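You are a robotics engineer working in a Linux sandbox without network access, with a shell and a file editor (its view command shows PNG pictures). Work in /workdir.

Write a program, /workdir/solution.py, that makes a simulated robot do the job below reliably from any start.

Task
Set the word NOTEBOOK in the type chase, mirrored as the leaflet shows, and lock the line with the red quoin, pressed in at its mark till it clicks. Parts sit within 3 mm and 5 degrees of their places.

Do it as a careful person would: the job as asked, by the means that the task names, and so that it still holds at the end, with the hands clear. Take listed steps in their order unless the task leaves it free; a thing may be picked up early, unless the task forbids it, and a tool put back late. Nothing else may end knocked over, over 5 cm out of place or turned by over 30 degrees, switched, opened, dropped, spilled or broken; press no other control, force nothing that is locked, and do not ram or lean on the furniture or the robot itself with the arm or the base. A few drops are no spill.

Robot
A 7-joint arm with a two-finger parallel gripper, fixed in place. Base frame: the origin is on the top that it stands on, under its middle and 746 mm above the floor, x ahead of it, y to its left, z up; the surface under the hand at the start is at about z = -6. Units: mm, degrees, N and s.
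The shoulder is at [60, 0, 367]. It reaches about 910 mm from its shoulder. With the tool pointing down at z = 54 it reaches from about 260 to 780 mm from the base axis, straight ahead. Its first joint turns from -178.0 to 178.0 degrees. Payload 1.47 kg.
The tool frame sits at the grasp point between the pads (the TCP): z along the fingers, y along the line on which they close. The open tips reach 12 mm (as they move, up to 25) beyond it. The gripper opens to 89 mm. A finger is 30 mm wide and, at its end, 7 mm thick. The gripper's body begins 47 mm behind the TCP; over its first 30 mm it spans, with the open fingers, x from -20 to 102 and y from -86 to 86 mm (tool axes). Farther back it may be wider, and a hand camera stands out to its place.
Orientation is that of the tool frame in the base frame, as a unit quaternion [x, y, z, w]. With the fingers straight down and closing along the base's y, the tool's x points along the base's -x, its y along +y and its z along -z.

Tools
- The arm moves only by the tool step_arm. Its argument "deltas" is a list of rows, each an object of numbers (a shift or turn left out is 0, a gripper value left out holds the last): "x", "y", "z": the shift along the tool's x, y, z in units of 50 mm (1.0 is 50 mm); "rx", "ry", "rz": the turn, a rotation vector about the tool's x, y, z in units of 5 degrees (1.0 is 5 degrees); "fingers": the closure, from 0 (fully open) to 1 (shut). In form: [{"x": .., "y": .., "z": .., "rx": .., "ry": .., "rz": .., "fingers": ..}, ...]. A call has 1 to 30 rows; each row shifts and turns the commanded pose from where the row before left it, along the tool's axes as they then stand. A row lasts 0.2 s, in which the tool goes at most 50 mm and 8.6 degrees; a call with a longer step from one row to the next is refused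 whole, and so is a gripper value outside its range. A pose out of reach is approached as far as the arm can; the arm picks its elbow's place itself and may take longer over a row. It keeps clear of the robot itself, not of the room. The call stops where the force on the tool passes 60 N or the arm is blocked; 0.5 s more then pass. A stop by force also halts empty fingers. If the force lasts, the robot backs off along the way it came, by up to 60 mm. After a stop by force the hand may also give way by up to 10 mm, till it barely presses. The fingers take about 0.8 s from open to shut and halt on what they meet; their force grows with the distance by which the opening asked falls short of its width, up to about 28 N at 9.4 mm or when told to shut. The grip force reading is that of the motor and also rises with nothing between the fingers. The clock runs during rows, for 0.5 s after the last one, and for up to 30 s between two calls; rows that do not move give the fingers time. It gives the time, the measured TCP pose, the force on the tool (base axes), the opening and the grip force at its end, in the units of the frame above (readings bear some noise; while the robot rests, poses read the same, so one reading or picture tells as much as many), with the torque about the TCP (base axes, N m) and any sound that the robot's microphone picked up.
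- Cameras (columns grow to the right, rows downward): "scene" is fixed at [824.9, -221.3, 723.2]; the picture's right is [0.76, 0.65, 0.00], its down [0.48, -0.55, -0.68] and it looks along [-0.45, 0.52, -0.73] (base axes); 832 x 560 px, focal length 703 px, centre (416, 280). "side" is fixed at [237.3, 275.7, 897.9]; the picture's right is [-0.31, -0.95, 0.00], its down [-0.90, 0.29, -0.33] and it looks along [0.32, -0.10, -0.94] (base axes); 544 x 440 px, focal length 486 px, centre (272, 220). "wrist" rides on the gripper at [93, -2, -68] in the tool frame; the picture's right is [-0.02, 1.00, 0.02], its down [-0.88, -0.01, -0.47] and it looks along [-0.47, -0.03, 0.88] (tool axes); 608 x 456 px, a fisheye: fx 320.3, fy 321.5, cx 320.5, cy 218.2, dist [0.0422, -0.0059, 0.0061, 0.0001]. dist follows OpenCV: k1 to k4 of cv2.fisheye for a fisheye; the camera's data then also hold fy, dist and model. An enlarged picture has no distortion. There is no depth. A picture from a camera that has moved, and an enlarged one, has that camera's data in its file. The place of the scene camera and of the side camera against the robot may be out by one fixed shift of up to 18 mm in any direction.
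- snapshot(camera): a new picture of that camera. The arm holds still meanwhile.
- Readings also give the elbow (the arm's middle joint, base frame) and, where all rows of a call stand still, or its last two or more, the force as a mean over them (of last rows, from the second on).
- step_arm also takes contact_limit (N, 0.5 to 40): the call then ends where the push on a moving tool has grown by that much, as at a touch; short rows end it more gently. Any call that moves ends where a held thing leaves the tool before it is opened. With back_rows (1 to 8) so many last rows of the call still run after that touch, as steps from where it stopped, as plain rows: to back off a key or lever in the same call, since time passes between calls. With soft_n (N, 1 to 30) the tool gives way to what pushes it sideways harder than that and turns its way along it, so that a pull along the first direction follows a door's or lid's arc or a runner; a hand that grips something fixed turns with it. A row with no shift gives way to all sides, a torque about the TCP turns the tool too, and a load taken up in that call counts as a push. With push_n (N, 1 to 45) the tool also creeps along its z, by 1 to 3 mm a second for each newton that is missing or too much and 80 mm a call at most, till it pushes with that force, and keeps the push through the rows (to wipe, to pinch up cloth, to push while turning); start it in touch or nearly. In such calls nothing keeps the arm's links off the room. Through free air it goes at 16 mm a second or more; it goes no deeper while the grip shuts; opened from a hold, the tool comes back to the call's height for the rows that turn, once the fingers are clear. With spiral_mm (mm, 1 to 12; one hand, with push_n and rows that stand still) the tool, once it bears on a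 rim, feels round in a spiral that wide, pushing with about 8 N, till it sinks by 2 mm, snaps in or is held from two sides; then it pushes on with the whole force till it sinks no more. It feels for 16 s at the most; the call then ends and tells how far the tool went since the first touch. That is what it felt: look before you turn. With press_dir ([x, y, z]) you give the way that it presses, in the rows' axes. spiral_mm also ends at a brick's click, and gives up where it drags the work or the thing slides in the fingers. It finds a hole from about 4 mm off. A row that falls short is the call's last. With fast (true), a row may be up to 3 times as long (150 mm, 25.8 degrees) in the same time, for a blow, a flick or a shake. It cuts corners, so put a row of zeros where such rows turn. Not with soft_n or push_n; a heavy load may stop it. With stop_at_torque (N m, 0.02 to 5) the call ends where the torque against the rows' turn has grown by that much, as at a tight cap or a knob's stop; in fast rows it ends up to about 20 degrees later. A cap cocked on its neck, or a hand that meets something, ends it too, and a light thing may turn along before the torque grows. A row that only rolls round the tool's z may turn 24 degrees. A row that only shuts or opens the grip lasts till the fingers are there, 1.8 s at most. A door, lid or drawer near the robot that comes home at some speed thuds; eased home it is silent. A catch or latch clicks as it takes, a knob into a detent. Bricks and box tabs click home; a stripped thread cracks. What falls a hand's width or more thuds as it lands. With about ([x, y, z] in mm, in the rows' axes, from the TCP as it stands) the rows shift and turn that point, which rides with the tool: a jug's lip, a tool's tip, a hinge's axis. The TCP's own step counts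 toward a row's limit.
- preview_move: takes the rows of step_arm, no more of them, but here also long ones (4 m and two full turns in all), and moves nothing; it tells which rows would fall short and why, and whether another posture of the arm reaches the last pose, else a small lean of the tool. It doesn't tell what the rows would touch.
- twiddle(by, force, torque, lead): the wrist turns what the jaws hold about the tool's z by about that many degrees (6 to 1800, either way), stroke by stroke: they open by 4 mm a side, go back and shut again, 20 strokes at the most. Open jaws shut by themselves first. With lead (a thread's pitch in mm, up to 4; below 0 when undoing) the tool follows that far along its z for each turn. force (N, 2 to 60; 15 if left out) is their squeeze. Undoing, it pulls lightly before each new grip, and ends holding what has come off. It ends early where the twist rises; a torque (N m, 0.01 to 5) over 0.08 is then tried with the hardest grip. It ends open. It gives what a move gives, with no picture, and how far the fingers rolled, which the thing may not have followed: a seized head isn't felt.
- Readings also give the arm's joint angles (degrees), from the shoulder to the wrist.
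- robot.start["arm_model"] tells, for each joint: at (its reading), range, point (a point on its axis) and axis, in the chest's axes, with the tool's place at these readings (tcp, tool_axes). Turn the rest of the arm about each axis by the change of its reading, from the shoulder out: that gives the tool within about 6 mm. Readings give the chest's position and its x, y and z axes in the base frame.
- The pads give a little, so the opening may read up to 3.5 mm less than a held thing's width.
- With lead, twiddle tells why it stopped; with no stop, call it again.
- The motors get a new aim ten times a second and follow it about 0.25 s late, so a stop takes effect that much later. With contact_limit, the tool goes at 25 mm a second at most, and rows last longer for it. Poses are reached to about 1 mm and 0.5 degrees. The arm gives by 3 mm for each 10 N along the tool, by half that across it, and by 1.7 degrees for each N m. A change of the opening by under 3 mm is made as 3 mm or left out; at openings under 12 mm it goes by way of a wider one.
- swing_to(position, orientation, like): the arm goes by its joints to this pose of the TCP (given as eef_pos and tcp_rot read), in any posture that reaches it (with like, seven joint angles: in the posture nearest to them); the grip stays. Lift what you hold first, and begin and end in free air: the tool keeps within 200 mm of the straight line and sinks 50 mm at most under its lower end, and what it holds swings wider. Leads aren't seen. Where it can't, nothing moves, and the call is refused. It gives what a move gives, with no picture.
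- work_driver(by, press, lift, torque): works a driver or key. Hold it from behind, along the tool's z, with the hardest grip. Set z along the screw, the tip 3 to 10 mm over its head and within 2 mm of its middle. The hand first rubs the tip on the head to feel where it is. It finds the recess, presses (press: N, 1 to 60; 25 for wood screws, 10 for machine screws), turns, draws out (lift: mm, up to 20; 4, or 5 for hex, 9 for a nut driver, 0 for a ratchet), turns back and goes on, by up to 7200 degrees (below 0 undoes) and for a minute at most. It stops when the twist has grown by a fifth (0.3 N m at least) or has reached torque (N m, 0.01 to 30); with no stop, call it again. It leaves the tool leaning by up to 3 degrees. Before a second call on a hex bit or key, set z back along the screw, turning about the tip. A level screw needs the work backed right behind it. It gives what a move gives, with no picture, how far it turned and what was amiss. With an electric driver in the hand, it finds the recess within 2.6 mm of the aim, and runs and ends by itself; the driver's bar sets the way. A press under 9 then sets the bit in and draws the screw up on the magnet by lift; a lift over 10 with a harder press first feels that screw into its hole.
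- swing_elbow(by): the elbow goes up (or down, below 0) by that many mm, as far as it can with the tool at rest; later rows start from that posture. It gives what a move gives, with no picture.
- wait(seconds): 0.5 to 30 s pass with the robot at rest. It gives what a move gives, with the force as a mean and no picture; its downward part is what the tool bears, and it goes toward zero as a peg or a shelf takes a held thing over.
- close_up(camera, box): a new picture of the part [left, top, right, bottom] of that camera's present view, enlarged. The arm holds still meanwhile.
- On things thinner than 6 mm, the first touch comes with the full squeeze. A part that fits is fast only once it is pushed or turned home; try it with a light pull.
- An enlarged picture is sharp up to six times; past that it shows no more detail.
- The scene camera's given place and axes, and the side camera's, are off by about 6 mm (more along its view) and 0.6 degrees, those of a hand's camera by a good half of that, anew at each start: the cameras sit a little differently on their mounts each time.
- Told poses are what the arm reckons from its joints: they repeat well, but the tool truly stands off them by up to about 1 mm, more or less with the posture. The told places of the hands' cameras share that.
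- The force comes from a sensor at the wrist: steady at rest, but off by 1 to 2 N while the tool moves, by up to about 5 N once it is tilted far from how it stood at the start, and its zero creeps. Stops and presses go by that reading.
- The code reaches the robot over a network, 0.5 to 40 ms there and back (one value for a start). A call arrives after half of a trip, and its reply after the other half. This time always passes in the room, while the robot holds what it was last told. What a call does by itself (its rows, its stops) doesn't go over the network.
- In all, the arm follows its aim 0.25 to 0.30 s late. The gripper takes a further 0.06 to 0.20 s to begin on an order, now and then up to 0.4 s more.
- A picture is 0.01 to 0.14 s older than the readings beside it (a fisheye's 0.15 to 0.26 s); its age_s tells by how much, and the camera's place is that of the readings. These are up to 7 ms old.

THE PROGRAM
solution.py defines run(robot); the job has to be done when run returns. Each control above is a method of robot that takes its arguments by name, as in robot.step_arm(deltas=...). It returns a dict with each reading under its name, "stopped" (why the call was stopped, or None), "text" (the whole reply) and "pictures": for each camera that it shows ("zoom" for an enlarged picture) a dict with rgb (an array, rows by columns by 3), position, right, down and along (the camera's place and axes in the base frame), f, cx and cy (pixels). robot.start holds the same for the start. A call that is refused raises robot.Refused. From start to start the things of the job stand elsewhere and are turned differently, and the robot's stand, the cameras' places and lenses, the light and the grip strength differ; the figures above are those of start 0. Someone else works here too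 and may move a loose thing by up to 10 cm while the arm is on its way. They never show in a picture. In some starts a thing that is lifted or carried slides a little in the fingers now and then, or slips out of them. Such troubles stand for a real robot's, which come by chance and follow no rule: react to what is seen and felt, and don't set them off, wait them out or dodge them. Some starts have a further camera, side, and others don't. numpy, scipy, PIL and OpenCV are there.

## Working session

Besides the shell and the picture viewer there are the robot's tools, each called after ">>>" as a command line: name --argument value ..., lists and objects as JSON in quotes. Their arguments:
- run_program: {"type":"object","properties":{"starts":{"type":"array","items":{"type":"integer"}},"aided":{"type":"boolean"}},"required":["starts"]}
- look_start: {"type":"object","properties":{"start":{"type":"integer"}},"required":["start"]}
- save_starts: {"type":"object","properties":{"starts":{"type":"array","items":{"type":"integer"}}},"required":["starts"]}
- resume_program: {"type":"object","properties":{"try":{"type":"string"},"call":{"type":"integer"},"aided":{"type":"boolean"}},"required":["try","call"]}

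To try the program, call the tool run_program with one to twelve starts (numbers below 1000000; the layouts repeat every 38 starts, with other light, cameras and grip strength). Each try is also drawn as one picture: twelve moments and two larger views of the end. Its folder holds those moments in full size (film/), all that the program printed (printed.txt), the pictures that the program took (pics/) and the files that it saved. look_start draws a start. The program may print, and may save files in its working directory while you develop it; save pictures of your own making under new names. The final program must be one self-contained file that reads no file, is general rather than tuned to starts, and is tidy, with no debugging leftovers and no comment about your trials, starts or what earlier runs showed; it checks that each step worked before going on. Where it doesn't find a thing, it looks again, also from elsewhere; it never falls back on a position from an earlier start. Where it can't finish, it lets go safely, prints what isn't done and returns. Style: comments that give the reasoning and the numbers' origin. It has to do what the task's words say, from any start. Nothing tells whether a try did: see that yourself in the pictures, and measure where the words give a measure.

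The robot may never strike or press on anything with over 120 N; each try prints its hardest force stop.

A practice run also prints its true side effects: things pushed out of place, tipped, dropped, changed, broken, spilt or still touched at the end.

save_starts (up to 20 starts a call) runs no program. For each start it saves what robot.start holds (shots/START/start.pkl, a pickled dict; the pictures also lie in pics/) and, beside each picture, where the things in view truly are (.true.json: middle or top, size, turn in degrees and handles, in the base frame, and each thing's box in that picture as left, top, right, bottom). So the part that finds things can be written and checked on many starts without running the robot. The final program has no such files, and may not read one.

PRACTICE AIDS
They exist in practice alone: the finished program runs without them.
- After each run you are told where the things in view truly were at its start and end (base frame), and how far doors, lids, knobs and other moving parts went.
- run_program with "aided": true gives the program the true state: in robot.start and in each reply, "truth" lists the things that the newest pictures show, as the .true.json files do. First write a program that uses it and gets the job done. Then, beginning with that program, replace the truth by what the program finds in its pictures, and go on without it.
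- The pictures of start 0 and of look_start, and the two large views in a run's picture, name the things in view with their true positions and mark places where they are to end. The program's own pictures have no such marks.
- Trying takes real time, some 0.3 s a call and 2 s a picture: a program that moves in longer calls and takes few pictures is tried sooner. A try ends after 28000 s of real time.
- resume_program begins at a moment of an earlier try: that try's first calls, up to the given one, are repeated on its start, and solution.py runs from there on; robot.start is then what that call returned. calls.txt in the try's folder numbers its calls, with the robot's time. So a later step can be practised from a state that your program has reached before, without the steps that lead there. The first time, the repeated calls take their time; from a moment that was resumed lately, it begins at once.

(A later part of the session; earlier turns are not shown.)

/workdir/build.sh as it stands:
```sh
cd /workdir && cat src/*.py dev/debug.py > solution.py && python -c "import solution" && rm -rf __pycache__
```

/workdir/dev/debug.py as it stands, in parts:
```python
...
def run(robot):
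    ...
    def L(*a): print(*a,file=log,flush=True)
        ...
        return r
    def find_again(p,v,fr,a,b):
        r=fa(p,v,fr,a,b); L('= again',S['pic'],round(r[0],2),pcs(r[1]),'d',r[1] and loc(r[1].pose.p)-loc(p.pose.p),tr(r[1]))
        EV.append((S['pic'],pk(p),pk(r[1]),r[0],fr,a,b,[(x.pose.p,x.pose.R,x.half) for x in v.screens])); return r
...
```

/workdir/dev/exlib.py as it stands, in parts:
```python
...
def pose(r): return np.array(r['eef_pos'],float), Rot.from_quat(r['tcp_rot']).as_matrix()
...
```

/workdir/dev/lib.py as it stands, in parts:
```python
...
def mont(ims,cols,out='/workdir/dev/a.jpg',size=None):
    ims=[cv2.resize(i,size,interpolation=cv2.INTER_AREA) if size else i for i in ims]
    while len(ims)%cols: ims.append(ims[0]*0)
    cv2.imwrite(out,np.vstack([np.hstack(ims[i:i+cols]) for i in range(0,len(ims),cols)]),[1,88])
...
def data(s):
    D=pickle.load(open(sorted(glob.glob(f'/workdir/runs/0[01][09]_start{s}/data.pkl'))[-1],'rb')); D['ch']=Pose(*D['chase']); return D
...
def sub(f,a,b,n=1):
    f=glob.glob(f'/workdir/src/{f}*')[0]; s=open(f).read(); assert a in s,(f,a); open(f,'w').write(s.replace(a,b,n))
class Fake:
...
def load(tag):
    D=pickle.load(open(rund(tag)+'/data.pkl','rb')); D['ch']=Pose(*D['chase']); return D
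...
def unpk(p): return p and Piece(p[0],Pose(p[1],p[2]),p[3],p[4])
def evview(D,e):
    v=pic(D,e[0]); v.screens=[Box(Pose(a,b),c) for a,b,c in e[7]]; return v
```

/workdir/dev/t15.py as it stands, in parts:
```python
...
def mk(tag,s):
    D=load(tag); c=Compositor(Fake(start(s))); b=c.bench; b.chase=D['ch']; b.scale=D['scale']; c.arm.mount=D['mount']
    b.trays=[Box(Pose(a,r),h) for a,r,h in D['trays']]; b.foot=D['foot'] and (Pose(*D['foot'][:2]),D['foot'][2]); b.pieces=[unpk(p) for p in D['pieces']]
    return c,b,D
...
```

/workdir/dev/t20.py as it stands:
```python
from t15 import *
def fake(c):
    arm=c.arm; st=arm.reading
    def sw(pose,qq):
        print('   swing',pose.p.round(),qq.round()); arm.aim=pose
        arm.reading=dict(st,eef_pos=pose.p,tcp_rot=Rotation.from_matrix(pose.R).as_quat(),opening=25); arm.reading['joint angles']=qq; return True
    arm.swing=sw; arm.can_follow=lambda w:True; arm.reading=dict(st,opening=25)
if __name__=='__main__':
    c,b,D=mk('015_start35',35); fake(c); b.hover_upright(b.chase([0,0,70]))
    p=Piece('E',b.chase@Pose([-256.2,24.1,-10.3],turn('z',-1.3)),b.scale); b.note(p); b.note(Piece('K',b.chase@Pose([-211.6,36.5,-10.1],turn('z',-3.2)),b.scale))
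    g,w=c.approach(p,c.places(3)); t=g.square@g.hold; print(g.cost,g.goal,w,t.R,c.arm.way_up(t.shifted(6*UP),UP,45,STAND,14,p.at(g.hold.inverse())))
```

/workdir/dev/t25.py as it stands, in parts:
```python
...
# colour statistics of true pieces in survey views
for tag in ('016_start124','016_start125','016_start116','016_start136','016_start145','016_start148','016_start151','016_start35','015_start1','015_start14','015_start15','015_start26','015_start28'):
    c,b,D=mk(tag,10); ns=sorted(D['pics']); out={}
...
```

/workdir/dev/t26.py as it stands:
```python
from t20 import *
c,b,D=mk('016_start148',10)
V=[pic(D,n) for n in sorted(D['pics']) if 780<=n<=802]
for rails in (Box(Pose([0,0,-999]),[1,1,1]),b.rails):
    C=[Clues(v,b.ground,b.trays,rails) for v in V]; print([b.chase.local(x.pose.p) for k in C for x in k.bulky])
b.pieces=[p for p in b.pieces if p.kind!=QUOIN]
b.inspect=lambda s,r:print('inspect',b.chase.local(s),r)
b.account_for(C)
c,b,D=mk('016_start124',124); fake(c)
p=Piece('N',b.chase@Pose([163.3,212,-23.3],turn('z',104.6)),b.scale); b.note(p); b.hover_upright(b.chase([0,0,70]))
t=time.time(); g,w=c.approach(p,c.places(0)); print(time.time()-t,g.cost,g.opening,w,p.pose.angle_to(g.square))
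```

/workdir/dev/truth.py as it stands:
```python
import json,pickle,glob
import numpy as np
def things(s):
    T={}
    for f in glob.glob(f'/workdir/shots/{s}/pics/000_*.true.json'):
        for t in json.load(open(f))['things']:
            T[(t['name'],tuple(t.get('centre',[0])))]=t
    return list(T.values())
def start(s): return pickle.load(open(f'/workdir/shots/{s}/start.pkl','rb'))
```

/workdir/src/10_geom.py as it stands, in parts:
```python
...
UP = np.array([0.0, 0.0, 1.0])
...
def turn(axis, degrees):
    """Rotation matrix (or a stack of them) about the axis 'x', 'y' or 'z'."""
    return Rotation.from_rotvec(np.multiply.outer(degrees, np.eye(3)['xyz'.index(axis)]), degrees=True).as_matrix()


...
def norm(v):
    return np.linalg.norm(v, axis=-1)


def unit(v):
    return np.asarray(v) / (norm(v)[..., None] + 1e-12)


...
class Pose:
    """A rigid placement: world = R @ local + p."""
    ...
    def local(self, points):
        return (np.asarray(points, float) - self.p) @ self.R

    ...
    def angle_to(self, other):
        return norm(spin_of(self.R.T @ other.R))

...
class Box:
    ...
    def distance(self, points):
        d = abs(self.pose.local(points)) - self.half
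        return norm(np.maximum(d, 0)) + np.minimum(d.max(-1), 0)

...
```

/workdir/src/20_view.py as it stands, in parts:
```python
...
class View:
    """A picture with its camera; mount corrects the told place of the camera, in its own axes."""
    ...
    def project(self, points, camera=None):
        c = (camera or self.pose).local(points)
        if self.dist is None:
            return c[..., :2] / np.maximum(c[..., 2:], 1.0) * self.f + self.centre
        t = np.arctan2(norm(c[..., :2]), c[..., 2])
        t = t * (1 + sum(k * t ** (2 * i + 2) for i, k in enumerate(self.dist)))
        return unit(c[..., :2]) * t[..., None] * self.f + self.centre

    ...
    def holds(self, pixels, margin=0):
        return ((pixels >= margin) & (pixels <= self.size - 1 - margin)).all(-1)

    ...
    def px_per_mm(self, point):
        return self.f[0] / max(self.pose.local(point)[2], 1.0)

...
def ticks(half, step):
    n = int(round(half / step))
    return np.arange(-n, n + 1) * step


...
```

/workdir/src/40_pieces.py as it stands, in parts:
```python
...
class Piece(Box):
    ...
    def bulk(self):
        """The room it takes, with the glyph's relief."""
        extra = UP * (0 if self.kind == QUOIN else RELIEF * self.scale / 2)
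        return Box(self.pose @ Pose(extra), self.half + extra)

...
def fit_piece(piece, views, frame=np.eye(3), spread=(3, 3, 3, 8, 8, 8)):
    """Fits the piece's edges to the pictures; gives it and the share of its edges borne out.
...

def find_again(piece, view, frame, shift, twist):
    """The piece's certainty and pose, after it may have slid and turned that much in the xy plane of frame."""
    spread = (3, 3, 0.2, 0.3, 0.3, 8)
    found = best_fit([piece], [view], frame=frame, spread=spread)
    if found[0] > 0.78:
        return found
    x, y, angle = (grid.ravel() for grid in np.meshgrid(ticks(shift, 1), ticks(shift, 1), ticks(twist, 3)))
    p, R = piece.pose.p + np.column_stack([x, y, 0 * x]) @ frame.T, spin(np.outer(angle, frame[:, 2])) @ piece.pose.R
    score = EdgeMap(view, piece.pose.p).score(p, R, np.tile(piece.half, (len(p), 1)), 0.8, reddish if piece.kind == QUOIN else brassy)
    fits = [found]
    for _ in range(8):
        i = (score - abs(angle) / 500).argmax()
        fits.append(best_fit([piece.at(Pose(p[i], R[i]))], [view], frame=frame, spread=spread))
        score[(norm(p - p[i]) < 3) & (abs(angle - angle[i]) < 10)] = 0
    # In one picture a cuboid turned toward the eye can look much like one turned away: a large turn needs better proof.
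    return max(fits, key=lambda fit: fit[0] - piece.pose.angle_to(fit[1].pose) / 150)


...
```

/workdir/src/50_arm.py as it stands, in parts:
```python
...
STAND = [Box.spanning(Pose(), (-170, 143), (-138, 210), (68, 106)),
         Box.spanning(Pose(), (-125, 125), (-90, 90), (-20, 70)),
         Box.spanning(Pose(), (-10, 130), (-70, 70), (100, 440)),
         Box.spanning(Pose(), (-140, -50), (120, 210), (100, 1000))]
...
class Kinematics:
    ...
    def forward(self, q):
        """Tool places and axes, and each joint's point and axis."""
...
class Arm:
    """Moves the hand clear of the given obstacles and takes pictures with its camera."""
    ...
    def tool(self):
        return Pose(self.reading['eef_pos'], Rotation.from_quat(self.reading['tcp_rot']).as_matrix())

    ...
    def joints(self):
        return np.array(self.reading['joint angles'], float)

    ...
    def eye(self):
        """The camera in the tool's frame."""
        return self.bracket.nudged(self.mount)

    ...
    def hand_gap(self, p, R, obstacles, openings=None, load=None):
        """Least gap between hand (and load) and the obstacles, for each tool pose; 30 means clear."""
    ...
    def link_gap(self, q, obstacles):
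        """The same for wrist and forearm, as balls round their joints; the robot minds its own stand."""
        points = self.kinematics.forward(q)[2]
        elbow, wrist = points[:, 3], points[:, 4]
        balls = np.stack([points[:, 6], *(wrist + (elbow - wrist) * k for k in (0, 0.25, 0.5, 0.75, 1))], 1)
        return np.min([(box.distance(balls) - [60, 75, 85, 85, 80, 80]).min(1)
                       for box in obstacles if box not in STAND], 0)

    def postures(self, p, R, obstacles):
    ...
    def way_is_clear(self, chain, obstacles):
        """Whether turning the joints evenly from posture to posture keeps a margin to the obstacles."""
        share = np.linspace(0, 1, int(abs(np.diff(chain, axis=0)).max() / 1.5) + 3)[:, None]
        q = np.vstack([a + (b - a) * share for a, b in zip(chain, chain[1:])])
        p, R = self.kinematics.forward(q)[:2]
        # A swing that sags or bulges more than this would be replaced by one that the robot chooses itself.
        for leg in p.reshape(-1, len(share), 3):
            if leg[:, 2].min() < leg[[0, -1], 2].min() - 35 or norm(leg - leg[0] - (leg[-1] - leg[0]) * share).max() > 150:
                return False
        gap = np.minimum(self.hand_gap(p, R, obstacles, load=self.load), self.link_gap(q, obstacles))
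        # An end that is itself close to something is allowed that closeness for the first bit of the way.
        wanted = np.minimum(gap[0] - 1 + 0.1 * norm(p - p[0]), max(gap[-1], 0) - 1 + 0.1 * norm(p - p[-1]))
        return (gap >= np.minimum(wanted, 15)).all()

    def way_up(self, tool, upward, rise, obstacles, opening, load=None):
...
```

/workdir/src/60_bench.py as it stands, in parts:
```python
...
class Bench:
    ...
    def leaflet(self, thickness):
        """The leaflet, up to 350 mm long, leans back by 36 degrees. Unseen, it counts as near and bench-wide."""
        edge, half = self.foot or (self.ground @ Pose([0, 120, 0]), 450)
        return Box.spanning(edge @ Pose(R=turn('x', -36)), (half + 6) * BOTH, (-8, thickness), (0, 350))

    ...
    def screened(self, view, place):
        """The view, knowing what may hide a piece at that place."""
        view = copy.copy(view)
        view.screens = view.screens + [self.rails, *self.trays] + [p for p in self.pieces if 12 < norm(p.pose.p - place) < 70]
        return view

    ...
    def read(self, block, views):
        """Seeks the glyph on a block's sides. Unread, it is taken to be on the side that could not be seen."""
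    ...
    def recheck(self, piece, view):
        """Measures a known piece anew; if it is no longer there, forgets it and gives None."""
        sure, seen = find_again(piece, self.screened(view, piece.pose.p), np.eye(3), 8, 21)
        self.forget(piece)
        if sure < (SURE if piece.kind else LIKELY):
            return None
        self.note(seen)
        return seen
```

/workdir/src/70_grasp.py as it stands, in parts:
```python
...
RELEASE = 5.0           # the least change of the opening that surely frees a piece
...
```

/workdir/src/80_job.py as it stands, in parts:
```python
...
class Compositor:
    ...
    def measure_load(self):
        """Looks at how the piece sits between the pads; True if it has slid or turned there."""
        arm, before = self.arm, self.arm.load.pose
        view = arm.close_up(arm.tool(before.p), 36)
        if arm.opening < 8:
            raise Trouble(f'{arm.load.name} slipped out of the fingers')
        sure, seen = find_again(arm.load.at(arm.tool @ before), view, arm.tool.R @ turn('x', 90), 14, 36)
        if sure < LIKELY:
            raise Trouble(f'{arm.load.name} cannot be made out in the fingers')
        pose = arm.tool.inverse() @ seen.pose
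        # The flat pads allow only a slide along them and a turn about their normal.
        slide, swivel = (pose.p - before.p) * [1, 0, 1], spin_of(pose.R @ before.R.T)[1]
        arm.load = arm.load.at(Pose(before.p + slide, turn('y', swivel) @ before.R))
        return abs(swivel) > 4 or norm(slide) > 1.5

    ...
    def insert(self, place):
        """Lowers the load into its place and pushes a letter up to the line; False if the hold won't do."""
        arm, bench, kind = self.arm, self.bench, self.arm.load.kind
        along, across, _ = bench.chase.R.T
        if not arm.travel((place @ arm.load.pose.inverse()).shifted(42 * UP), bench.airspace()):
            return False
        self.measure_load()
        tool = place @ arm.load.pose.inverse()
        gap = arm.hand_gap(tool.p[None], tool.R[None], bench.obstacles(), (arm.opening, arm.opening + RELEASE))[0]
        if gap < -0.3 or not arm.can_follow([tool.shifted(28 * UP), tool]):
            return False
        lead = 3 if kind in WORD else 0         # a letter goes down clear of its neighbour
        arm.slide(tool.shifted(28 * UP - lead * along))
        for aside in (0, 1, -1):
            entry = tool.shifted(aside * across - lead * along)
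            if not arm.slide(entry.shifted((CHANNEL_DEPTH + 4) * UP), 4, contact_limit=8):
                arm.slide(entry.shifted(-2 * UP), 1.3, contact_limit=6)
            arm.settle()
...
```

```bash
cd /workdir/dev && grep -A24 "#320 " ../runs/019_start124/log.txt | grep -v "wait\|pic$" | cut -c1-170;  grep "= load" ../runs/019_start124/log.txt | sed -n 1,12p; for s in 2021 2023 2017; do grep -A17 "> pick E" ../runs/019_start$s/log.txt | grep "= load\|plan\|> put\|short" | cut -c1-170; done
```

```text
= again 320 0.98 E at [   6.2 -178.2  -23.3] yaw -56.6 tilt 0 d [-0.   0.3 -0. ] TRUE e err [ 0.4 -0.7  0.8] tilt 0
  #321 step_ t420 [   1.1 -169.6   41.6] F[ 0.  -0.1  0. ] o33.5 g0.0    
  #322 step_ t422 [   0.7 -169.8    3.8] F[-0.2 -0.2  0.1] o33.5 g0.0 {'contact_limit': 6}   
  #323 step_ t423 [   0.6 -169.8    3.7] F[-0.2 -0.2  0.1] o22.3 g27.2    
  #324 step_ t425 [   0.3 -169.4   65.7] F[-0.2 -0.2 -0.6] o22.3 g28.4    
> insert [20.   0.  -0.3]
  #325 swing t426 [10.4  0.6 69.1] F[-0.3 -0.3 -0.6] o22.3 g28.1    [  27.   21.    0.  132.   -0.   27. -150.]
= again 327 0.96 E at [17.9  0.1 44.1] yaw 0.0 tilt 3 d [-2.5 -0.1  2. ] TRUE e err [-2.  -0.4  3.1] tilt 0
= load [-7.5  0.  24.9] shift [ 2.5  0.  -2. ] turn 3.8
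> put_down
  #328 swing t429 [   0.3 -170.5   61.1] F[-0.6 -0.5 -0.5] o22.3 g27.8    [   3.   14.    2.  149.  -13.   14. -133.]
= again 331 0.84 E at [  10.7 -175.1   36. ] yaw -26.9 tilt 5 d [ 2.3 -1.1 -0.9] TRUE e err [-0.1  0.2  1. ] tilt 5
= load [-10.    0.   25.9] shift [-2.5  0.   1.1] turn 4.2
  #332 swing t431 [  -0.4 -170.    62.2] F[-0.2 -0.3 -0.6] o22.3 g27.6    [   4.   14.    2.  146.   -1.   20. -114.]
= again 335 0.83 E at [   5.1 -178.5   36.5] yaw -56.7 tilt 0 d [-0.2 -0.2  0.1] TRUE e err [0.2 0.1 1.5] tilt 0
= load [-10.    0.   25.9] shift [-0.   0.  -0.1] turn 0.0
  #336 step_ t433 [   0.2 -170.1   42.4] F[-0.1 -0.2 -0.3] o22.3 g27.8    
  #337 step_ t435 [   0.4 -170.     5.6] F[-0.2 -0.2 -0.5] o22.3 g28.0 {'contact_limit': 6}   
= load [-2.1 -0.  35.5] shift [-6.1  0.   7.1] turn 3.3
= load [-1.6 -0.  35.5] shift [0.5 0.  0. ] turn 0.0
= load [-0. -0. 27.] shift [-0.   0.  -0.6] turn 0.1
= load [ 7.6  0.  27.8] shift [-0.4  0.   0.2] turn 0.1
= load [-0.3  0.  26.1] shift [-0.3  0.  -0. ] turn 0.1
= load [ 8.7  0.  26.7] shift [-0.3  0.  -0.2] turn 0.3
= load [-8.2 -0.  26.3] shift [ 0.8  0.  -2.1] turn 0.8
= load [-8.6 -0.  27.5] shift [-0.4  0.   1.2] turn 1.0
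= load [-8.1 -0.  25.5] shift [ 1.9  0.  -1.4] turn 2.5
= load [-10.   -0.   26.3] shift [-1.8  0.   0.8] turn 2.7
= load [-9.7 -0.  26.2] shift [ 0.3  0.  -0. ] turn 0.1
= load [-7.5  0.  24.9] shift [ 2.5  0.  -2. ] turn 3.8
= plan 74 cost 2.1 direct piece in tool [11.  -0.  26.9] area [68.5] open 30.6 lean 5 skew 0 cpu 1.5
> put_down
= load [ 3.9  0.  25.2] shift [-0.1  0.  -0.2] turn 0.8
= plan 97 cost 1.6 direct piece in tool [10.   0.  26.1] area [81.] open 30.6 lean 0 skew 0 cpu 1.4
= load [10.1  0.  25.8] shift [ 0.1  0.  -0.4] turn 0.0
= plan 61 cost 2.08 direct piece in tool [11.  -0.  26.9] area [73.5] open 25.7 lean 0 skew 0 cpu 1.7
> put_down
= load [ 2.9  0.  27. ] shift [-2.1  0.   1.6] turn 1.1
= plan 95 cost 1.46 direct piece in tool [11.  -0.  26.9] area [73.5] open 31.7 lean 0 skew 0 cpu 1.5
= load [10.4 -0.  26.6] shift [-0.6  0.  -0.3] turn 0.3
= plan 51 cost 1.98 direct piece in tool [10.  -0.  26.1] area [82.5] open 30.8 lean 0 skew 0 cpu 1.3
> put_down
= load [ 0.6  0.  23.8] shift [-0.4  0.   0.6] turn 0.9
= plan 94 cost 1.57 direct piece in tool [10.   0.  26.1] area [82.5] open 30.8 lean 0 skew 0 cpu 1.4
= load [10.9  0.  25.2] shift [ 0.9  0.  -1. ] turn 0.1
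> put_down
= plan 95 cost 1.53 direct piece in tool [10.  -0.  26.1] area [82.5] open 30.8 lean 0 skew 0 cpu 1.3
= load [ 9.7 -0.  28.1] shift [-0.3  0.   2. ] turn 0.9
```

```bash
cd /workdir/dev && cat ev2.py; python ev2.py 019_start124 327 331 335; cat > t27.py <<'E'
from lib import *
# in-hand fits: truth minus prior, truth minus fit (in the pad plane: along / across the sight)
rows=[]
for d in sorted(glob.glob('/workdir/runs/01[569]*/data.pkl')+glob.glob('/workdir/runs/0[2-9]*/data.pkl')):
    D=pickle.load(open(d,'rb'))
    for e in D['ev']:
        if e[5]!=14: continue
        a,b=unpk(e[1]),unpk(e[2]); P=D['pics'][e[0]]; T=[t for t in P['truth'] or [] if 'centre' in t]
        if not T or b is None: continue
        t=np.array(min(T,key=lambda t:norm(a.bulk.pose.p-t['centre']))['centre'])
        n=e[4][:,2]; s=a.pose.p-P['position']; s=unit(s-n*(s@n)); F=np.array([s,np.cross(n,s)])
        rows.append((d[14:-9],e[0],a.kind,*(F@(t-a.bulk.pose.p)),*(F@(t-b.bulk.pose.p)),a.pose.angle_to(b.pose),e[3]))
A=np.array([r[3:] for r in rows]); print(len(A),np.median(A,0),np.percentile(abs(A),[50,90,98],axis=0))
for r in rows:
    if max(abs(np.array(r[3:7])))>2.2: print(r[:3],np.array(r[3:]).round(1))
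E
python t27.py
```

```text
from lib import *
D=load(sys.argv[1]); ims=[]
for n in map(int,sys.argv[2:]):
    es=[e for e in D['ev'] if e[0]==n]
    for e in es[:1]:
        v=evview(D,e); a,b=unpk(e[1]),unpk(e[2]); ims+= [txt(draw(v,None,260,26,a.pose.p),n),txt(draw(v,a,260,26),'before'),txt(draw(v,b,260,26,a.pose.p),round(e[3],2))]
mont(ims,6 if len(ims)>3 else 3)
409 [ 0.34 -0.3  -0.05 -0.28  0.31  0.95] [[0.64 0.51 0.65 0.41 0.31 0.95]
 [2.61 1.83 3.16 1.39 2.21 0.99]
 [6.22 6.49 6.44 6.59 4.18 1.  ]]
('015_start14', 161, 'N') [ 0.3 -0.4  7.  -0.1  5.   1. ]
('015_start14', 165, 'N') [ 6.8 -0.   8.2 -0.3  1.3  1. ]
('015_start14', 276, 'E') [ 2.2 -1.9  0.5 -0.4  2.1  1. ]
('015_start26', 372, 'O') [1.1 0.5 4.3 0.  2.1 0.9]
('015_start26', 376, 'O') [4.1 0.3 6.4 0.8 2.2 0.9]
('015_start26', 380, 'O') [6.4 0.8 6.8 0.8 0.3 0.9]
('015_start26', 526, 'K') [ 2.5 -1.1  1.8 -0.4  3.6  0.9]
('015_start28', 284, 'B') [-1.5 -0.8 -2.5 -0.7  0.3  0.9]
('016_start116', 549, 'quoin') [ 2.3 -1.6  1.1 -1.5  2.3  0.9]
('016_start125', 266, 'B') [0.7 0.6 2.3 0.7 1.1 1. ]
('016_start125', 270, 'B') [2.3 0.7 4.9 1.2 3.2 0.9]
('016_start125', 274, 'B') [4.7 1.4 3.8 1.7 0.9 1. ]
('016_start125', 410, None) [ 1.4 -7.   5.1 -6.7  1.9  1. ]
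('016_start125', 414, None) [ 4.7 -7.4  6.3 -7.5  0.2  1. ]
('016_start125', 418, None) [ 6.7 -6.8  6.4 -6.9  0.3  0.9]
('016_start125', 424, None) [ 6.1 -7.7  4.8 -7.7  0.7  1. ]
('016_start125', 428, None) [ 4.7 -7.4  5.8 -7.3  0.3  1. ]
('016_start125', 434, None) [ 6.2 -7.   5.2 -7.   0.8  0.9]
('016_start125', 438, None) [ 5.  -7.1  3.3 -6.8  2.3  1. ]
('016_start125', 442, None) [ 3.2 -6.5  2.9 -6.9  1.5  1. ]
('016_start125', 448, None) [ 2.7 -7.3  1.2 -6.6  5.7  1. ]
('016_start125', 452, None) [ 1.  -6.4  1.1 -6.   2.9  0.9]
('016_start125', 458, None) [ 1.2 -5.8  3.2 -5.9  1.2  0.8]
('016_start125', 462, None) [ 3.  -6.2  2.9 -6.1  2.   0.9]
('016_start125', 468, None) [ 3.6 -5.8  5.1 -5.6  2.2  1. ]
('016_start125', 472, None) [ 5.3 -5.7  6.6 -6.   0.2  0.9]
('016_start125', 478, None) [ 6.7 -5.6  6.3 -5.7  1.6  0.9]
('016_start125', 482, None) [ 5.6 -6.   4.1 -5.8  0.8  0.9]
('016_start125', 486, None) [ 4.1 -5.8  3.6 -5.9  1.8  0.9]
('016_start125', 492, None) [ 3.3 -5.7  3.2 -5.5  1.7  0.9]
('016_start125', 496, None) [ 3.3 -6.1  3.2 -6.   0.1  0.8]
('016_start125', 502, None) [ 3.7 -5.7  4.5 -5.9  0.9  0.9]
('016_start125', 506, None) [ 4.7 -6.   5.  -6.1  3.   0.9]
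('016_start125', 512, None) [ 4.1 -5.8  2.1 -5.5  5.1  0.9]
('016_start125', 516, None) [ 2.5 -5.3  5.  -5.6  0.9  0.9]
('016_start125', 520, None) [ 5.  -5.6  4.4 -5.5  2.8  1. ]
('016_start125', 526, None) [ 4.6 -5.6  4.8 -5.7  0.3  0.9]
('016_start125', 530, None) [ 4.7 -5.9  3.3 -5.7  2.1  1. ]
('016_start125', 536, None) [ 3.4 -5.8  5.8 -5.5  1.2  0.9]
('016_start125', 540, None) [ 5.8 -5.2  6.3 -5.6  1.1  0.9]
('016_start125', 546, None) [ 6.8 -6.4  5.6 -6.3  2.4  0.9]
('016_start125', 550, None) [ 5.7 -6.3  6.5 -6.3  1.1  0.9]
('016_start125', 556, None) [ 6.2 -5.9  5.  -6.   0.1  1. ]
('016_start125', 564, None) [ 4.3 -6.2  3.6 -5.8  2.8  1. ]
('016_start148', 397, None) [ 0.8 -2.   2.1 -2.9  4.5  1. ]
('016_start148', 401, None) [ 2.4 -2.1  8.2 -0.3  4.4  1. ]
('016_start148', 405, None) [ 8.  -0.8 10.4 -1.1  2.7  0.9]
('016_start148', 409, None) [10.9 -0.7 10.  -0.4  1.3  0.9]
('016_start148', 548, 'O') [ 5.1 -1.7  0.2 -0.4  5.8  1. ]
('016_start148', 699, None) [ 2.9 -2.2  0.9 -0.2  2.5  1. ]
('016_start148', 750, 'K') [ 3.1 -1.4  0.7  0.   3.3  0.9]
('016_start35', 321, 'O') [ 2.2 -1.  -0.5 -0.6  3.   1. ]
('016_start35', 371, 'quoin') [ 2.4 -0.6 -0.6 -0.6  2.8  1. ]
('019_start124', 163, 'N') [ 2.6 -1.2 -6.8 -0.8  3.3  0.8]
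('019_start124', 167, 'N') [-6.6 -1.2 -6.3 -0.8  0.3  0.8]
('019_start124', 300, 'E') [ 0.4 -0.8  2.7 -0.6  2.5  1. ]
('019_start124', 327, 'E') [ 0.4 -1.1  3.6 -1.   3.8  1. ]
('019_start124', 331, 'E') [ 3.2  0.1  0.7 -0.7  4.2  0.8]
('019_start125', 239, 'B') [0.  0.5 2.8 0.7 1.2 0.9]
('019_start125', 243, 'B') [2.8 0.7 3.1 0.8 0.4 0.9]
('019_start126', 384, 'O') [ 2.4 -0.8  0.9 -0.1  1.3  0.9]
('019_start2023', 172, 'N') [-2.2 -0.4 -1.9 -0.6  0.5  0.8]
('019_start2023', 276, None) [ 1.3 -0.  -5.9 -0.8  1.9  1. ]
('019_start2023', 280, None) [-6.2 -0.6 -6.4 -0.9  0.4  0.9]
('019_start2023', 329, 'E') [ 0.1  0.3 -2.5 -0.2  1.1  0.9]
('019_start2023', 333, 'E') [-2.4  0.7 -2.4  0.6  0.2  0.9]
('019_start2023', 374, 'B') [-0.4 -0.1 -2.3 -0.4  0.6  0.9]
```

View /workdir/dev/a.jpg

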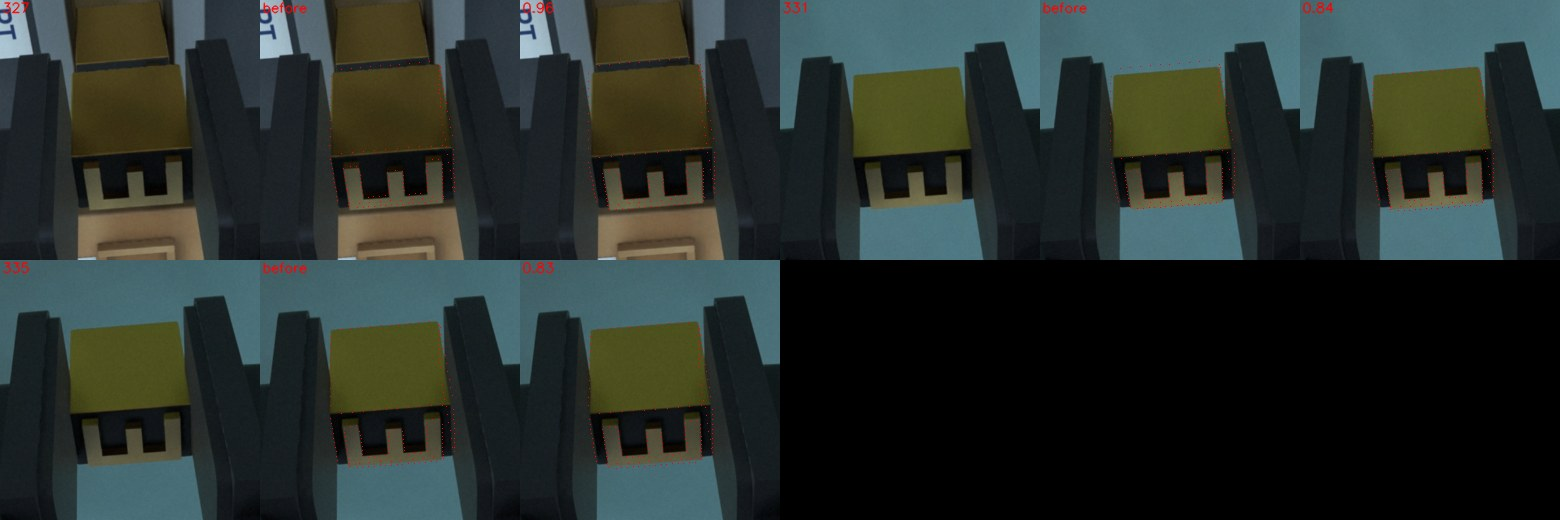

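```bash
cd /workdir/dev && cat > t28.py <<'E'
from lib import *
EV=[]
for d in sorted(glob.glob('/workdir/runs/01[569]*/data.pkl')):
    if '016_start125' in d: continue
    D=pickle.load(open(d,'rb')); prev=None
    for e in D['ev']:
        first=prev is None or prev[5]!=14; prev=e
        if e[5]!=14 or not first: continue
        a=unpk(e[1]); P=D['pics'][e[0]]; T=[t for t in P['truth'] or [] if 'centre' in t]
        if not T: continue
        t=min(T,key=lambda t:norm(a.bulk.pose.p-t['centre'])); R=e[4]@turn('x',-90)
        x=(t['centre']-a.bulk.pose.p)@R
        if norm(x[[0,2]])>2: print(d[14:-9],e[0],a.kind,x.round(1),'down',(-R[2]).round(1),t['tilt'],round(np.degrees(np.arccos(a.pose.R[2,2]))))
        EV.append((d[14:-9],dict(pics={e[0]:P},mount=D['mount']),e,t))
pickle.dump(EV,open('inhand.pkl','wb')); print(len(EV))
E
python t28.py; cat > t29.py <<'E'
from lib import *
EV=pickle.load(open('inhand.pkl','rb')); out={}
for tag,D,e,t in EV:
    a=unpk(e[1]); v=evview(D,e); R=e[4]@turn('x',-90)
    s=a.pose.p-v.pose.p; n=R[:,1]; s=unit(s-n*(s@n)); S=np.array([s,n,np.cross(s,n)]).T
    for name,F,sp in (('prior',None,None),('old',R,(3,.2,3,.3,8,.3)),('lat',R,(3,2,3,.3,8,.3)),('x.1',R,(.1,2,3,.3,8,.3)),('x.05',R,(.05,2,3,.3,8,.3)),('x.1r',R,(.1,2,3,1,.5,1)),('x.2',R,(.2,2,3,.3,8,.3)),('s.15',S,(.15,2,3,.3,8,.3))):
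        b,sup=(a,0) if F is None else fit_piece(a,[v],F,sp)
        x=(t['centre']-b.bulk.pose.p)@R
        out.setdefault(name,[]).append((x[0],x[2],t['tilt']-np.degrees(np.arccos(b.pose.R[2,2])) if a.kind else 0,1-sup))
for k,A in out.items(): A=np.array(A); print(k,np.median(A,0)[:2],*np.percentile(abs(A),[70,95,100],axis=0).T)
E
python t29.py
```

```text
015_start14 276 E [ 0.  -0.1  2.9] down [0. 0. 1.] 2 0
015_start26 649 quoin [-0.6  0.8  2.1] down [-0.9 -0.   0.5] 10 8
015_start35 359 K [ 0.6 -0.2  2.1] down [0.2 0.  1. ] 0 0
016_start116 525 quoin [-2.2  0.3 -0.4] down [-0.8  0.   0.5] 2 2
016_start116 549 quoin [-0.3  0.7  2.8] down [-0.  0.  1.] 2 0
016_start145 211 E [-0.4 -0.4  2.2] down [ 0. -0.  1.] 1 0
016_start148 397 None [0.9 0.1 2. ] down [ 0.6 -0.   0.8] 168 13
016_start148 548 O [-2.4 -0.5  4.8] down [-0.9  0.   0.5] 23 18
016_start148 699 None [-0.2 -0.2  3.7] down [-0.5 -0.   0.8] 25 22
016_start148 750 K [-0.9  0.4  3.3] down [0.1 0.  1. ] 3 0
016_start35 321 O [-0.6  0.1  2.4] down [0. 0. 1.] 4 0
016_start35 371 quoin [-1.2  0.1  2.2] down [0.6 0.  0.8] 2 0
019_start124 163 N [-0.9  2.2  2.7] down [ 0.2 -0.   1. ] 14 4
019_start126 141 N [-1.7 -0.5  1.3] down [0. 0. 1.] 1 0
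019_start126 384 O [-1.   0.5  2.3] down [0. 0. 1.] 2 0
019_start2019 413 quoin [1.4 0.6 1.5] down [ 0.7 -0.   0.7] 8 7
019_start2023 172 N [ 1.9 -0.2 -1.3] down [ 0. -0.  1.] 0 0
317
prior [-0.02  0.39] [0.73 1.37 2.35] [0.75 1.52 4.79] [nan nan nan] [1. 1. 1.]
old [0.29 0.04] [0.81 1.64 5.85] [0.71 1.76 6.75] [ 0.49  2.19 12.15] [0.07 0.22 0.65]
lat [0.32 0.04] [0.81 1.66 5.86] [0.7  1.76 6.74] [ 0.49  2.21 12.01] [0.07 0.22 0.65]
x.1 [0.01 0.29] [0.69 1.31 2.42] [0.82 1.67 3.34] [ 0.49  1.96 12.68] [0.08 0.24 0.48]
x.05 [-0.01  0.33] [0.72 1.35 2.36] [0.88 1.73 3.25] [ 0.51  1.97 12.69] [0.08 0.23 0.49]
x.1r [0.01 0.3 ] [0.69 1.31 2.32] [0.79 1.63 4.93] [0.46 0.92 7.93] [0.07 0.22 0.51]
x.2 [0.11 0.19] [0.64 1.29 2.62] [0.7  1.47 3.5 ] [ 0.47  1.51 12.6 ] [0.07 0.22 0.51]
s.15 [0.08 0.28] [0.64 1.33 3.18] [0.74 1.48 4.05] [ 0.46  1.55 10.23] [0.07 0.23 0.46]/workdir/dev/t29.py:9: RuntimeWarning: invalid value encountered in arccos
  out.setdefault(name,[]).append((x[0],x[2],t['tilt']-np.degrees(np.arccos(b.pose.R[2,2])) if a.kind else 0,1-sup))
```

```bash
cd /workdir/dev && grep -B4 "#332 " ../runs/019_start2021/log.txt | cut -c1-170; cat > t30.py <<'E'
from t20 import *
def rep(c,b,qs,op):
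    arm=c.arm; L=[b.leaflet(200)]
    for a,z in zip(qs,qs[1:]):
        q=np.linspace(a,z,13); p,R,P,_=arm.kinematics.forward(q)
        print('hand',arm.hand_gap(p,R,L,(op,op)).round()); print('link',arm.link_gap(q,L).round())
        i=6; print('mid',b.chase.local(p[i]),'j7',(P[i,6]-p[i])@R[i],'wrist',(P[i,4]-p[i])@R[i], 'sag',p[:,2].min()-p[[0,-1],2].min(),'bulge',norm(p-np.linspace(p[0],p[-1],13)).max())
c,b,D=mk('019_start2021',2021); rep(c,b,np.array([[56,28,1,146,-90,49,78],[51,16,1,149,-90,49,78],[29,10,-1,155,-144,27,-14.]]),20)
c,b,D=mk('015_start15',15); rep(c,b,np.array([[19,2,-1,154,-10,29,-8],[-33,83,7,23,12,66,-17.]]),20)
E
python t30.py; grep -n "^33[0-9] \|^ *33[0-9]" ../runs/019_start2021/calls.txt | cut -c1-150 | head -3
```

```text
= plan 41 cost 2.49 direct piece in tool [-1.   0.  32.9] area [73.2] open 30.3 lean 50 skew 0 cpu 1.9
  #328 swing t433 [-100.1   84.1   49.1] F[-0.6  0.7  0.8] o24.8 g0.1    [ 58.  36.  -1. 121. -46.  64. 158.]
  #330 step_ t434 [-100.    84.1   49.2] F[-0.9  0.8  0.5] o30.0 g0.1    
  #331 wait t435 [-100.    84.    49.2] F[-0.5  0.8  0.8] o30.0 g0.0    
  #332 pic
hand [30. 30. 30. 30. 30. 30. 30. 30. 30. 30. 30. 30. 30.]
link [ 97. 100. 103. 106. 109. 112. 116. 119. 123. 126. 130. 133. 137.]
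mid [-111.08   48.19   53.51] j7 [  -0.    -0.1 -149.8] wrist [ -15.74   74.18 -246.78] sag 0.0 bulge 1.8735562015510254
hand [30. 30. 30. 30. 30. 30. 30. 30. 30. 30. 30. 30. 30.]
link [137. 143. 148. 155. 161. 168. 175. 182. 190. 198. 206. 215. 224.]
mid [-71.07  33.23  81.29] j7 [  -0.    -0.1 -149.8] wrist [ -64.4    40.16 -246.76] sag 0.0 bulge 21.134195419113837
hand [30. 30. 22. 11.  6.  8. 16. 23. 30. 30. 30. 30. 30.]
link [175. 132. 101.  87.  80.  79.  85.  97. 116. 141. 172. 209. 251.]
mid [ 48.59 176.48 107.09] j7 [   0.    -0.  -149.8] wrist [ -74.2   -16.35 -246.82] sag 0.0 bulge 155.16953780043997
330:330 434.4 s step_arm
331:331 435.4 s wait
332:332 435.4 s close_up
```

```bash
cd /workdir/dev && sed -i 's/\[56,28,1,146,-90,49,78\]/[58,42,-1,119,-46,62,158],[58,35,-1,121,-46,64,158]/' t30.py && cat >> t30.py <<'E'
c,b,D=mk('019_start2021',2021); q=np.array([[58,42,-1,119,-46,62,158.]]); p,R,P,_=c.arm.kinematics.forward(q); L=b.foot[0]@Pose(R=turn('x',-36))
print(b.chase.local(p[0]),b.chase.local(b.foot[0].p),'tool axes in chase\n',b.chase.R.T@R[0],'\nnormal in tool',L.R[:,1]@R[0],'tcp dist',-L.local(p[0])[1],'joints',L.local(P[0]).round())
E
python t30.py | sed '7,12d'; ls ../runs/019_start2021/film
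```

```text
hand [13. 15. 17. 20. 22. 24. 26. 28. 30. 30. 30. 30. 30.]
link [23. 25. 26. 28. 30. 32. 34. 36. 38. 40. 42. 44. 46.]
mid [-100.25   86.39   34.  ] j7 [  -0.    -0.1 -149.8] wrist [  70.47   28.27 -246.75] sag 0.0 bulge 0.6399101419843386
hand [30. 30. 30. 30. 30. 30. 30. 30. 30. 30. 30. 30. 30.]
link [ 46.  54.  62.  70.  78.  86.  93. 101. 108. 115. 123. 130. 137.]
mid [-77.16  62.8   76.85] j7 [  -0.    -0.1 -149.8] wrist [  35.72   66.91 -246.77] sag 0.0 bulge 18.970415495250986
[-106.25   81.69   11.97] [ -9.15 206.33 -30.36] tool axes in chase
 [[ 0.27 -0.93  0.26]
 [-0.58 -0.38 -0.73]
 [ 0.77  0.05 -0.64]] 
normal in tool [-0.92 -0.31 -0.22] tcp dist 123.62374829779851 joints [[-428. -479.  111.]
 [-428. -479.  111.]
 [-309. -480.  379.]
 [-285. -435.  368.]
 [-168. -144.  211.]
 [-168. -144.  211.]
 [-137.  -91.  104.]]
00_0s.png
01_27s.png
02_56s.png
03_85s.png
04_112s.png
05_144s.png
06_169s.png
07_213s.png
08_266s.png
09_330s.png
10_412s.png
11_492s.png
```

```bash
cd /workdir/dev && cat > t31.py <<'E'
from t20 import *
import re
ims=[]
for tag,f in (('019_start2021','05_144s'),('019_start2021','09_330s'),('019_start2021','10_412s'),('019_start2021','07_213s')):
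    ims.append(cv2.imread(f'/workdir/runs/{tag}/film/{f}.png'))
mont(ims,2)
E
python t31.py
```

```text
(no output)
```

View /workdir/dev/a.jpg

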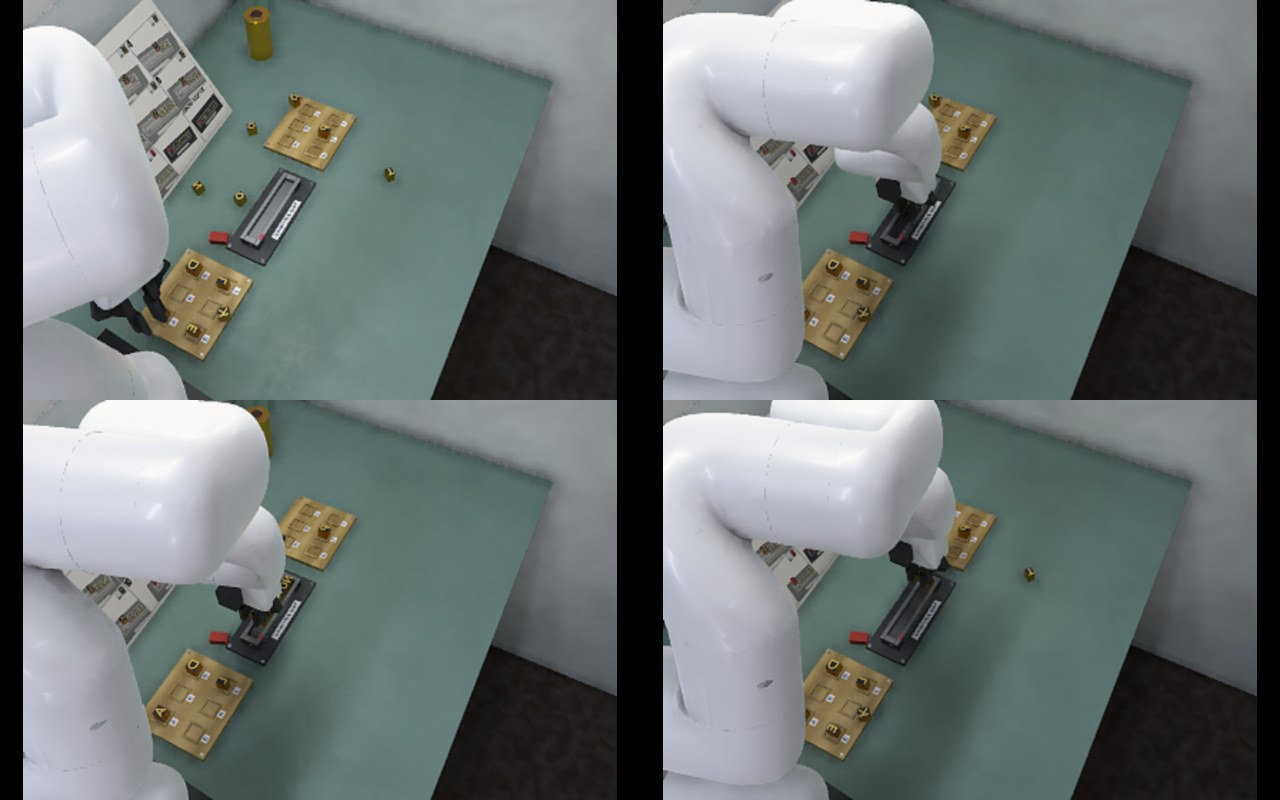

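```bash
cd /workdir/dev && cat > t31.py <<'E'
from t20 import *
ims=[]
for s in sorted(int(os.path.basename(d)) for d in glob.glob('/workdir/shots/*')):
    st=start(s); arm=Arm(Fake(st)); p,R,P,_=arm.kinematics.forward(arm.joints[None]); T=arm.tool
    for n in ('scene','side'):
        if n not in st['pictures']: continue
        v=View(st['pictures'][n]); back=T([0,0,-330]); side=unit(np.cross(P[0,4]-P[0,6],T.R[:,2])); sight=unit(back-v.pose.p)
        if v.holds(v.project(back),10) and v.holds(v.project(T([0,0,-100]))) and abs(sight[2])<0.6:
            c=T([0,0,-200]); r=190*v.px_per_mm(c); k=300/(2*r); o=v.project(c)-r
            im=cv2.warpAffine(bgr(v.rgb),np.array([[k,0,-o[0]*k],[0,k,-o[1]*k]]),(300,300))
            for x,rad in ((P[0,6],60),(P[0,4],75),(T([0,0,-250]),3),(T([0,0,-300]),3),(T([0,0,-200]),3),(P[0,4]*.75+.25*P[0,3],85)):
                cv2.circle(im,tuple(((v.project(x)-o)*k).astype(int).tolist()),int(rad*v.px_per_mm(x)*k),(0,0,255),1)
            ims.append((abs(sight@side),txt(im,s)))
ims.sort(key=lambda x:-x[0]); print(len(ims)); mont([i for _,i in ims[:8]],4)
E
python t31.py
```

```text
7
```

View /workdir/dev/a.jpg

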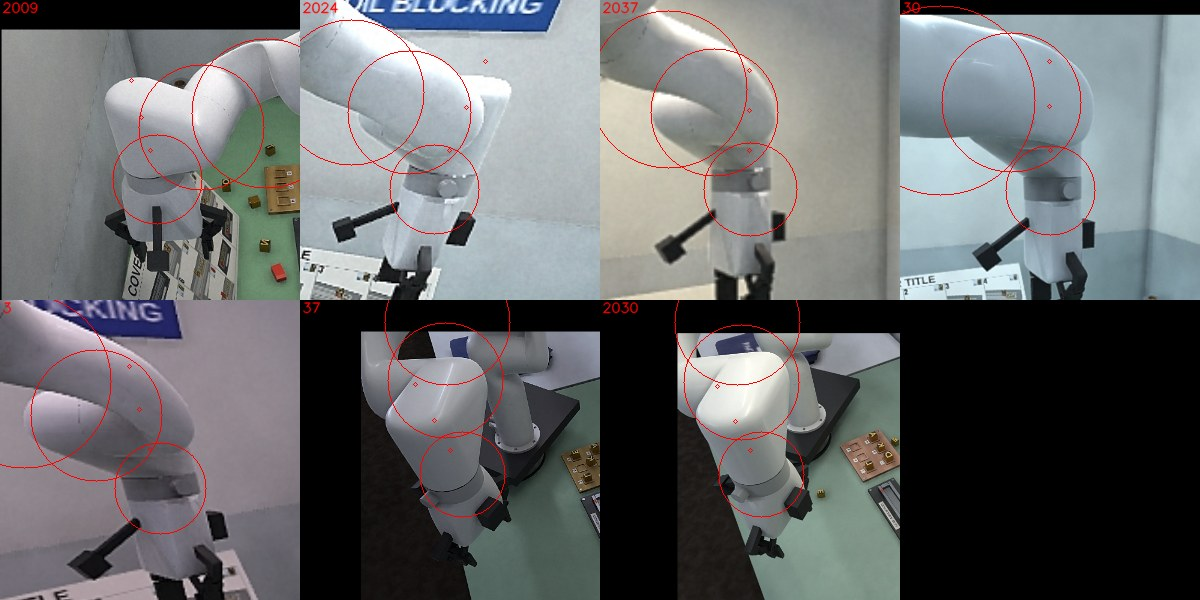

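```bash
cd /workdir/dev && sed -i 's/p,R,P,_=arm/p,R,P,A=arm/; s/(T(\[0,0,-250\]),3),(T(\[0,0,-300\]),3),(T(\[0,0,-200\]),3),(P\[0,4\]\*.75+.25\*P\[0,3\],85)/(T([0,0,-255]),58),(P[0,4]+60*A[0,5],55)/; s/ims\[:8\]/ims[:4]+ims[4:5]/; s/\],4)$/],5,size=(200,200))/' t31.py && python t31.py
```

```text
7
```

View /workdir/dev/a.jpg

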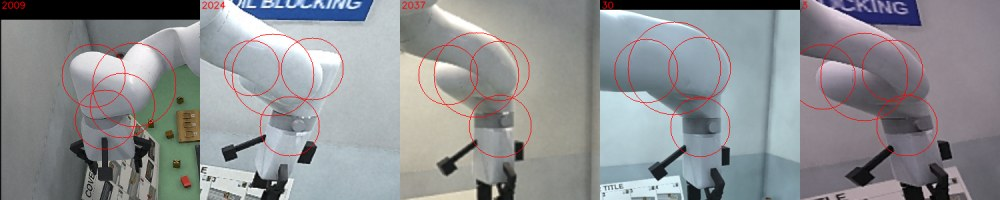

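```bash
cd /workdir/dev && python - <<'E'
from lib import *
sub('50',"""        points = self.kinematics.forward(q)[2]
        elbow, wrist = points[:, 3], points[:, 4]
        balls = np.stack([points[:, 6], *(wrist + (elbow - wrist) * k for k in (0, 0.25, 0.5, 0.75, 1))], 1)
        return np.min([(box.distance(balls) - [60, 75, 85, 85, 80, 80]).min(1)
                       for box in obstacles if box not in STAND], 0)
""","""        p, R, points, axes = self.kinematics.forward(q)
        elbow, wrist = points[:, 3], points[:, 4]
        housings = [points[:, 6], p - 262 * R[:, :, 2], wrist + 40 * axes[:, 5], wrist - 40 * axes[:, 5]]
        balls = np.stack(housings + [wrist + (elbow - wrist) * k for k in (0, 0.25, 0.5, 0.75, 1)], 1)
        return np.min([(box.distance(balls) - [60, 62, 58, 58, 70, 85, 85, 80, 80]).min(1)
                       for box in obstacles if box not in STAND], 0)
""")
sub('50',"""        # An end that is itself close to something is allowed that closeness for the first bit of the way.
        wanted = np.minimum(gap[0] - 1 + 0.1 * norm(p - p[0]), max(gap[-1], 0) - 1 + 0.1 * norm(p - p[-1]))
        return (gap >= np.minimum(wanted, 15)).all()
""","""        # The ends may be close to something; in between the arm moves fast and strays farther from its path.
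        wanted = np.minimum(min(gap[0], 12) + 0.1 * norm(p - p[0]), np.clip(gap[-1], 0, 12) + 0.1 * norm(p - p[-1]))
        return (gap >= np.minimum(wanted, 28) - 1).all()
""")
sub('40','''def find_again(piece, view, frame, shift, twist):
    """The piece's certainty and pose, after it may have slid and turned that much in the xy plane of frame."""
    spread = (3, 3, 0.2, 0.3, 0.3, 8)
''','''def find_again(piece, view, tool=None):
    """The piece's certainty and pose, after it may have slid and turned: where it rests, or in that tool's fingers."""
    if tool:        # one picture hardly tells its distance, but a held piece slides mostly toward the tips
        frame, spread, reach = tool.R @ turn('x', 90), (0.17, 3, 1, 0.3, 0.3, 3), (3, 12, 36)
    else:
        frame, spread, reach = np.eye(3), (3, 3, 0.2, 0.3, 0.3, 8), (8, 8, 21)
''')
sub('40',"np.meshgrid(ticks(shift, 1), ticks(shift, 1), ticks(twist, 3))","np.meshgrid(*map(ticks, reach, (1, 1, 3)))")
sub('60',"self.screened(view, piece.pose.p), np.eye(3), 8, 21)","self.screened(view, piece.pose.p))")
sub('80',"view, arm.tool.R @ turn('x', 90), 14, 36)","view, arm.tool)")
sub('80',"""        gap = arm.hand_gap(tool.p[None], tool.R[None], bench.obstacles(), (arm.opening, arm.opening + RELEASE))[0]
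""","""        # If the fingers meet the rails up to 3 mm early, it sinks the rest of the way by itself.
        gap = arm.hand_gap(tool.p[None] + 3 * UP, tool.R[None], bench.obstacles(), (arm.opening, arm.opening + RELEASE))[0]
""")
s=open('debug.py').read()
s=s.replace("def find_again(p,v,fr,a,b):\n        r=fa(p,v,fr,a,b);","def find_again(p,v,tool=None):\n        fr,a,b=(tool.R@turn('x',90),14,36) if tool else (np.eye(3),8,21)\n        r=fa(p,v,tool);"); open('debug.py','w').write(s)
E
cd .. && sh build.sh && cd dev && python t26.py | tail -2; grep -h REFUSED ../runs/019*/log.txt | sed 's/.*REFUSED //; s/array//g; s/it found no way there; nothing moved//' | awk 'NR%3==0' | cut -c1-130
```

```text
   swing [656. 376.  83.] [25. 78.  0. 34. 26. 74. 71.]
4.044606924057007 4.745481734638647 42.88478494549886 [ 10.56 -14.82  50.  ] 24.000000000000004
 (([ 13.,   5.,   0., 150., -12.,  25., -61.]), ([-23.2, -63.5,  97.3]))
 (([ 38.,  -3.,   0., 177.,  55.,   5.,  75.]), ([-217.2, -115.7,   56.2]))
 (([ 27.,  18.,  -0., 134.,   8.,  37.,  23.]), ([-56.5,   0. ,  84.5]))
 (([  1.,   5.,  -0., 141.,  14.,  39.,  50.]), ([ -20. , -170. ,  134.5]))
 (([  6.,  15.,  -0., 144., -25.,  24., -60.]), ([ -20. , -170. ,   67.1]))
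 (([  1.,  26.,  -0., 121.,   8.,  42.,  25.]), ([  60. , -170. ,   84.5]))
 (([  1.,  13.,  -0., 133.,  17.,  30., 106.]), ([  60. , -170. ,  134.5]))
 (([ -6.,   6.,  -0., 142.,  39.,  42.,  52.]), ([ -20. , -170. ,  134.5]))
 (([ 55.,  -0.,   0., 163., -24.,  17., -48.]), ([-242.2,   45.4,   84.5]))
 (([-19., -55.,   4., 146.,   0.,  99., 163.]), ([-161.9,  -82.8,  367.3]))
 (([-32., -65.,  30., 146.,   5.,  99., 163.]), ([-179.7,  -54.3,  373.3]))
 (([ -59.,   28.,   -0.,  136., -117.,  -34.,   17.]), ([ 30.1, -82.5,  82. ]))
 (([ -66.,  -49.,   -0.,  156.,    8.,   79., -128.]), ([-187.5, -121.7,  299.7]))
 (([ -65.,  -47.,   -0.,  156.,   10.,   73., -104.]), ([-163.6, -123.4,  299.7]))
 (([ -66.,  -48.,   -0.,  144.,    8.,   90., -127.]), ([-187.5, -121.7,  369.7]))
 (([ -66.,  -48.,   -0.,  150.,   10.,   79., -104.]), ([-163.6, -123.4,  334.7]))
 (([-61., -49.,  -0., 155.,   6.,  80., -89.]), ([-188.9, -109.9,  303.2]))
 (([-35.,  -5.,   0., 170., -53.,  10., -57.]), ([-128.7,   -5.6,   87.6]))
```

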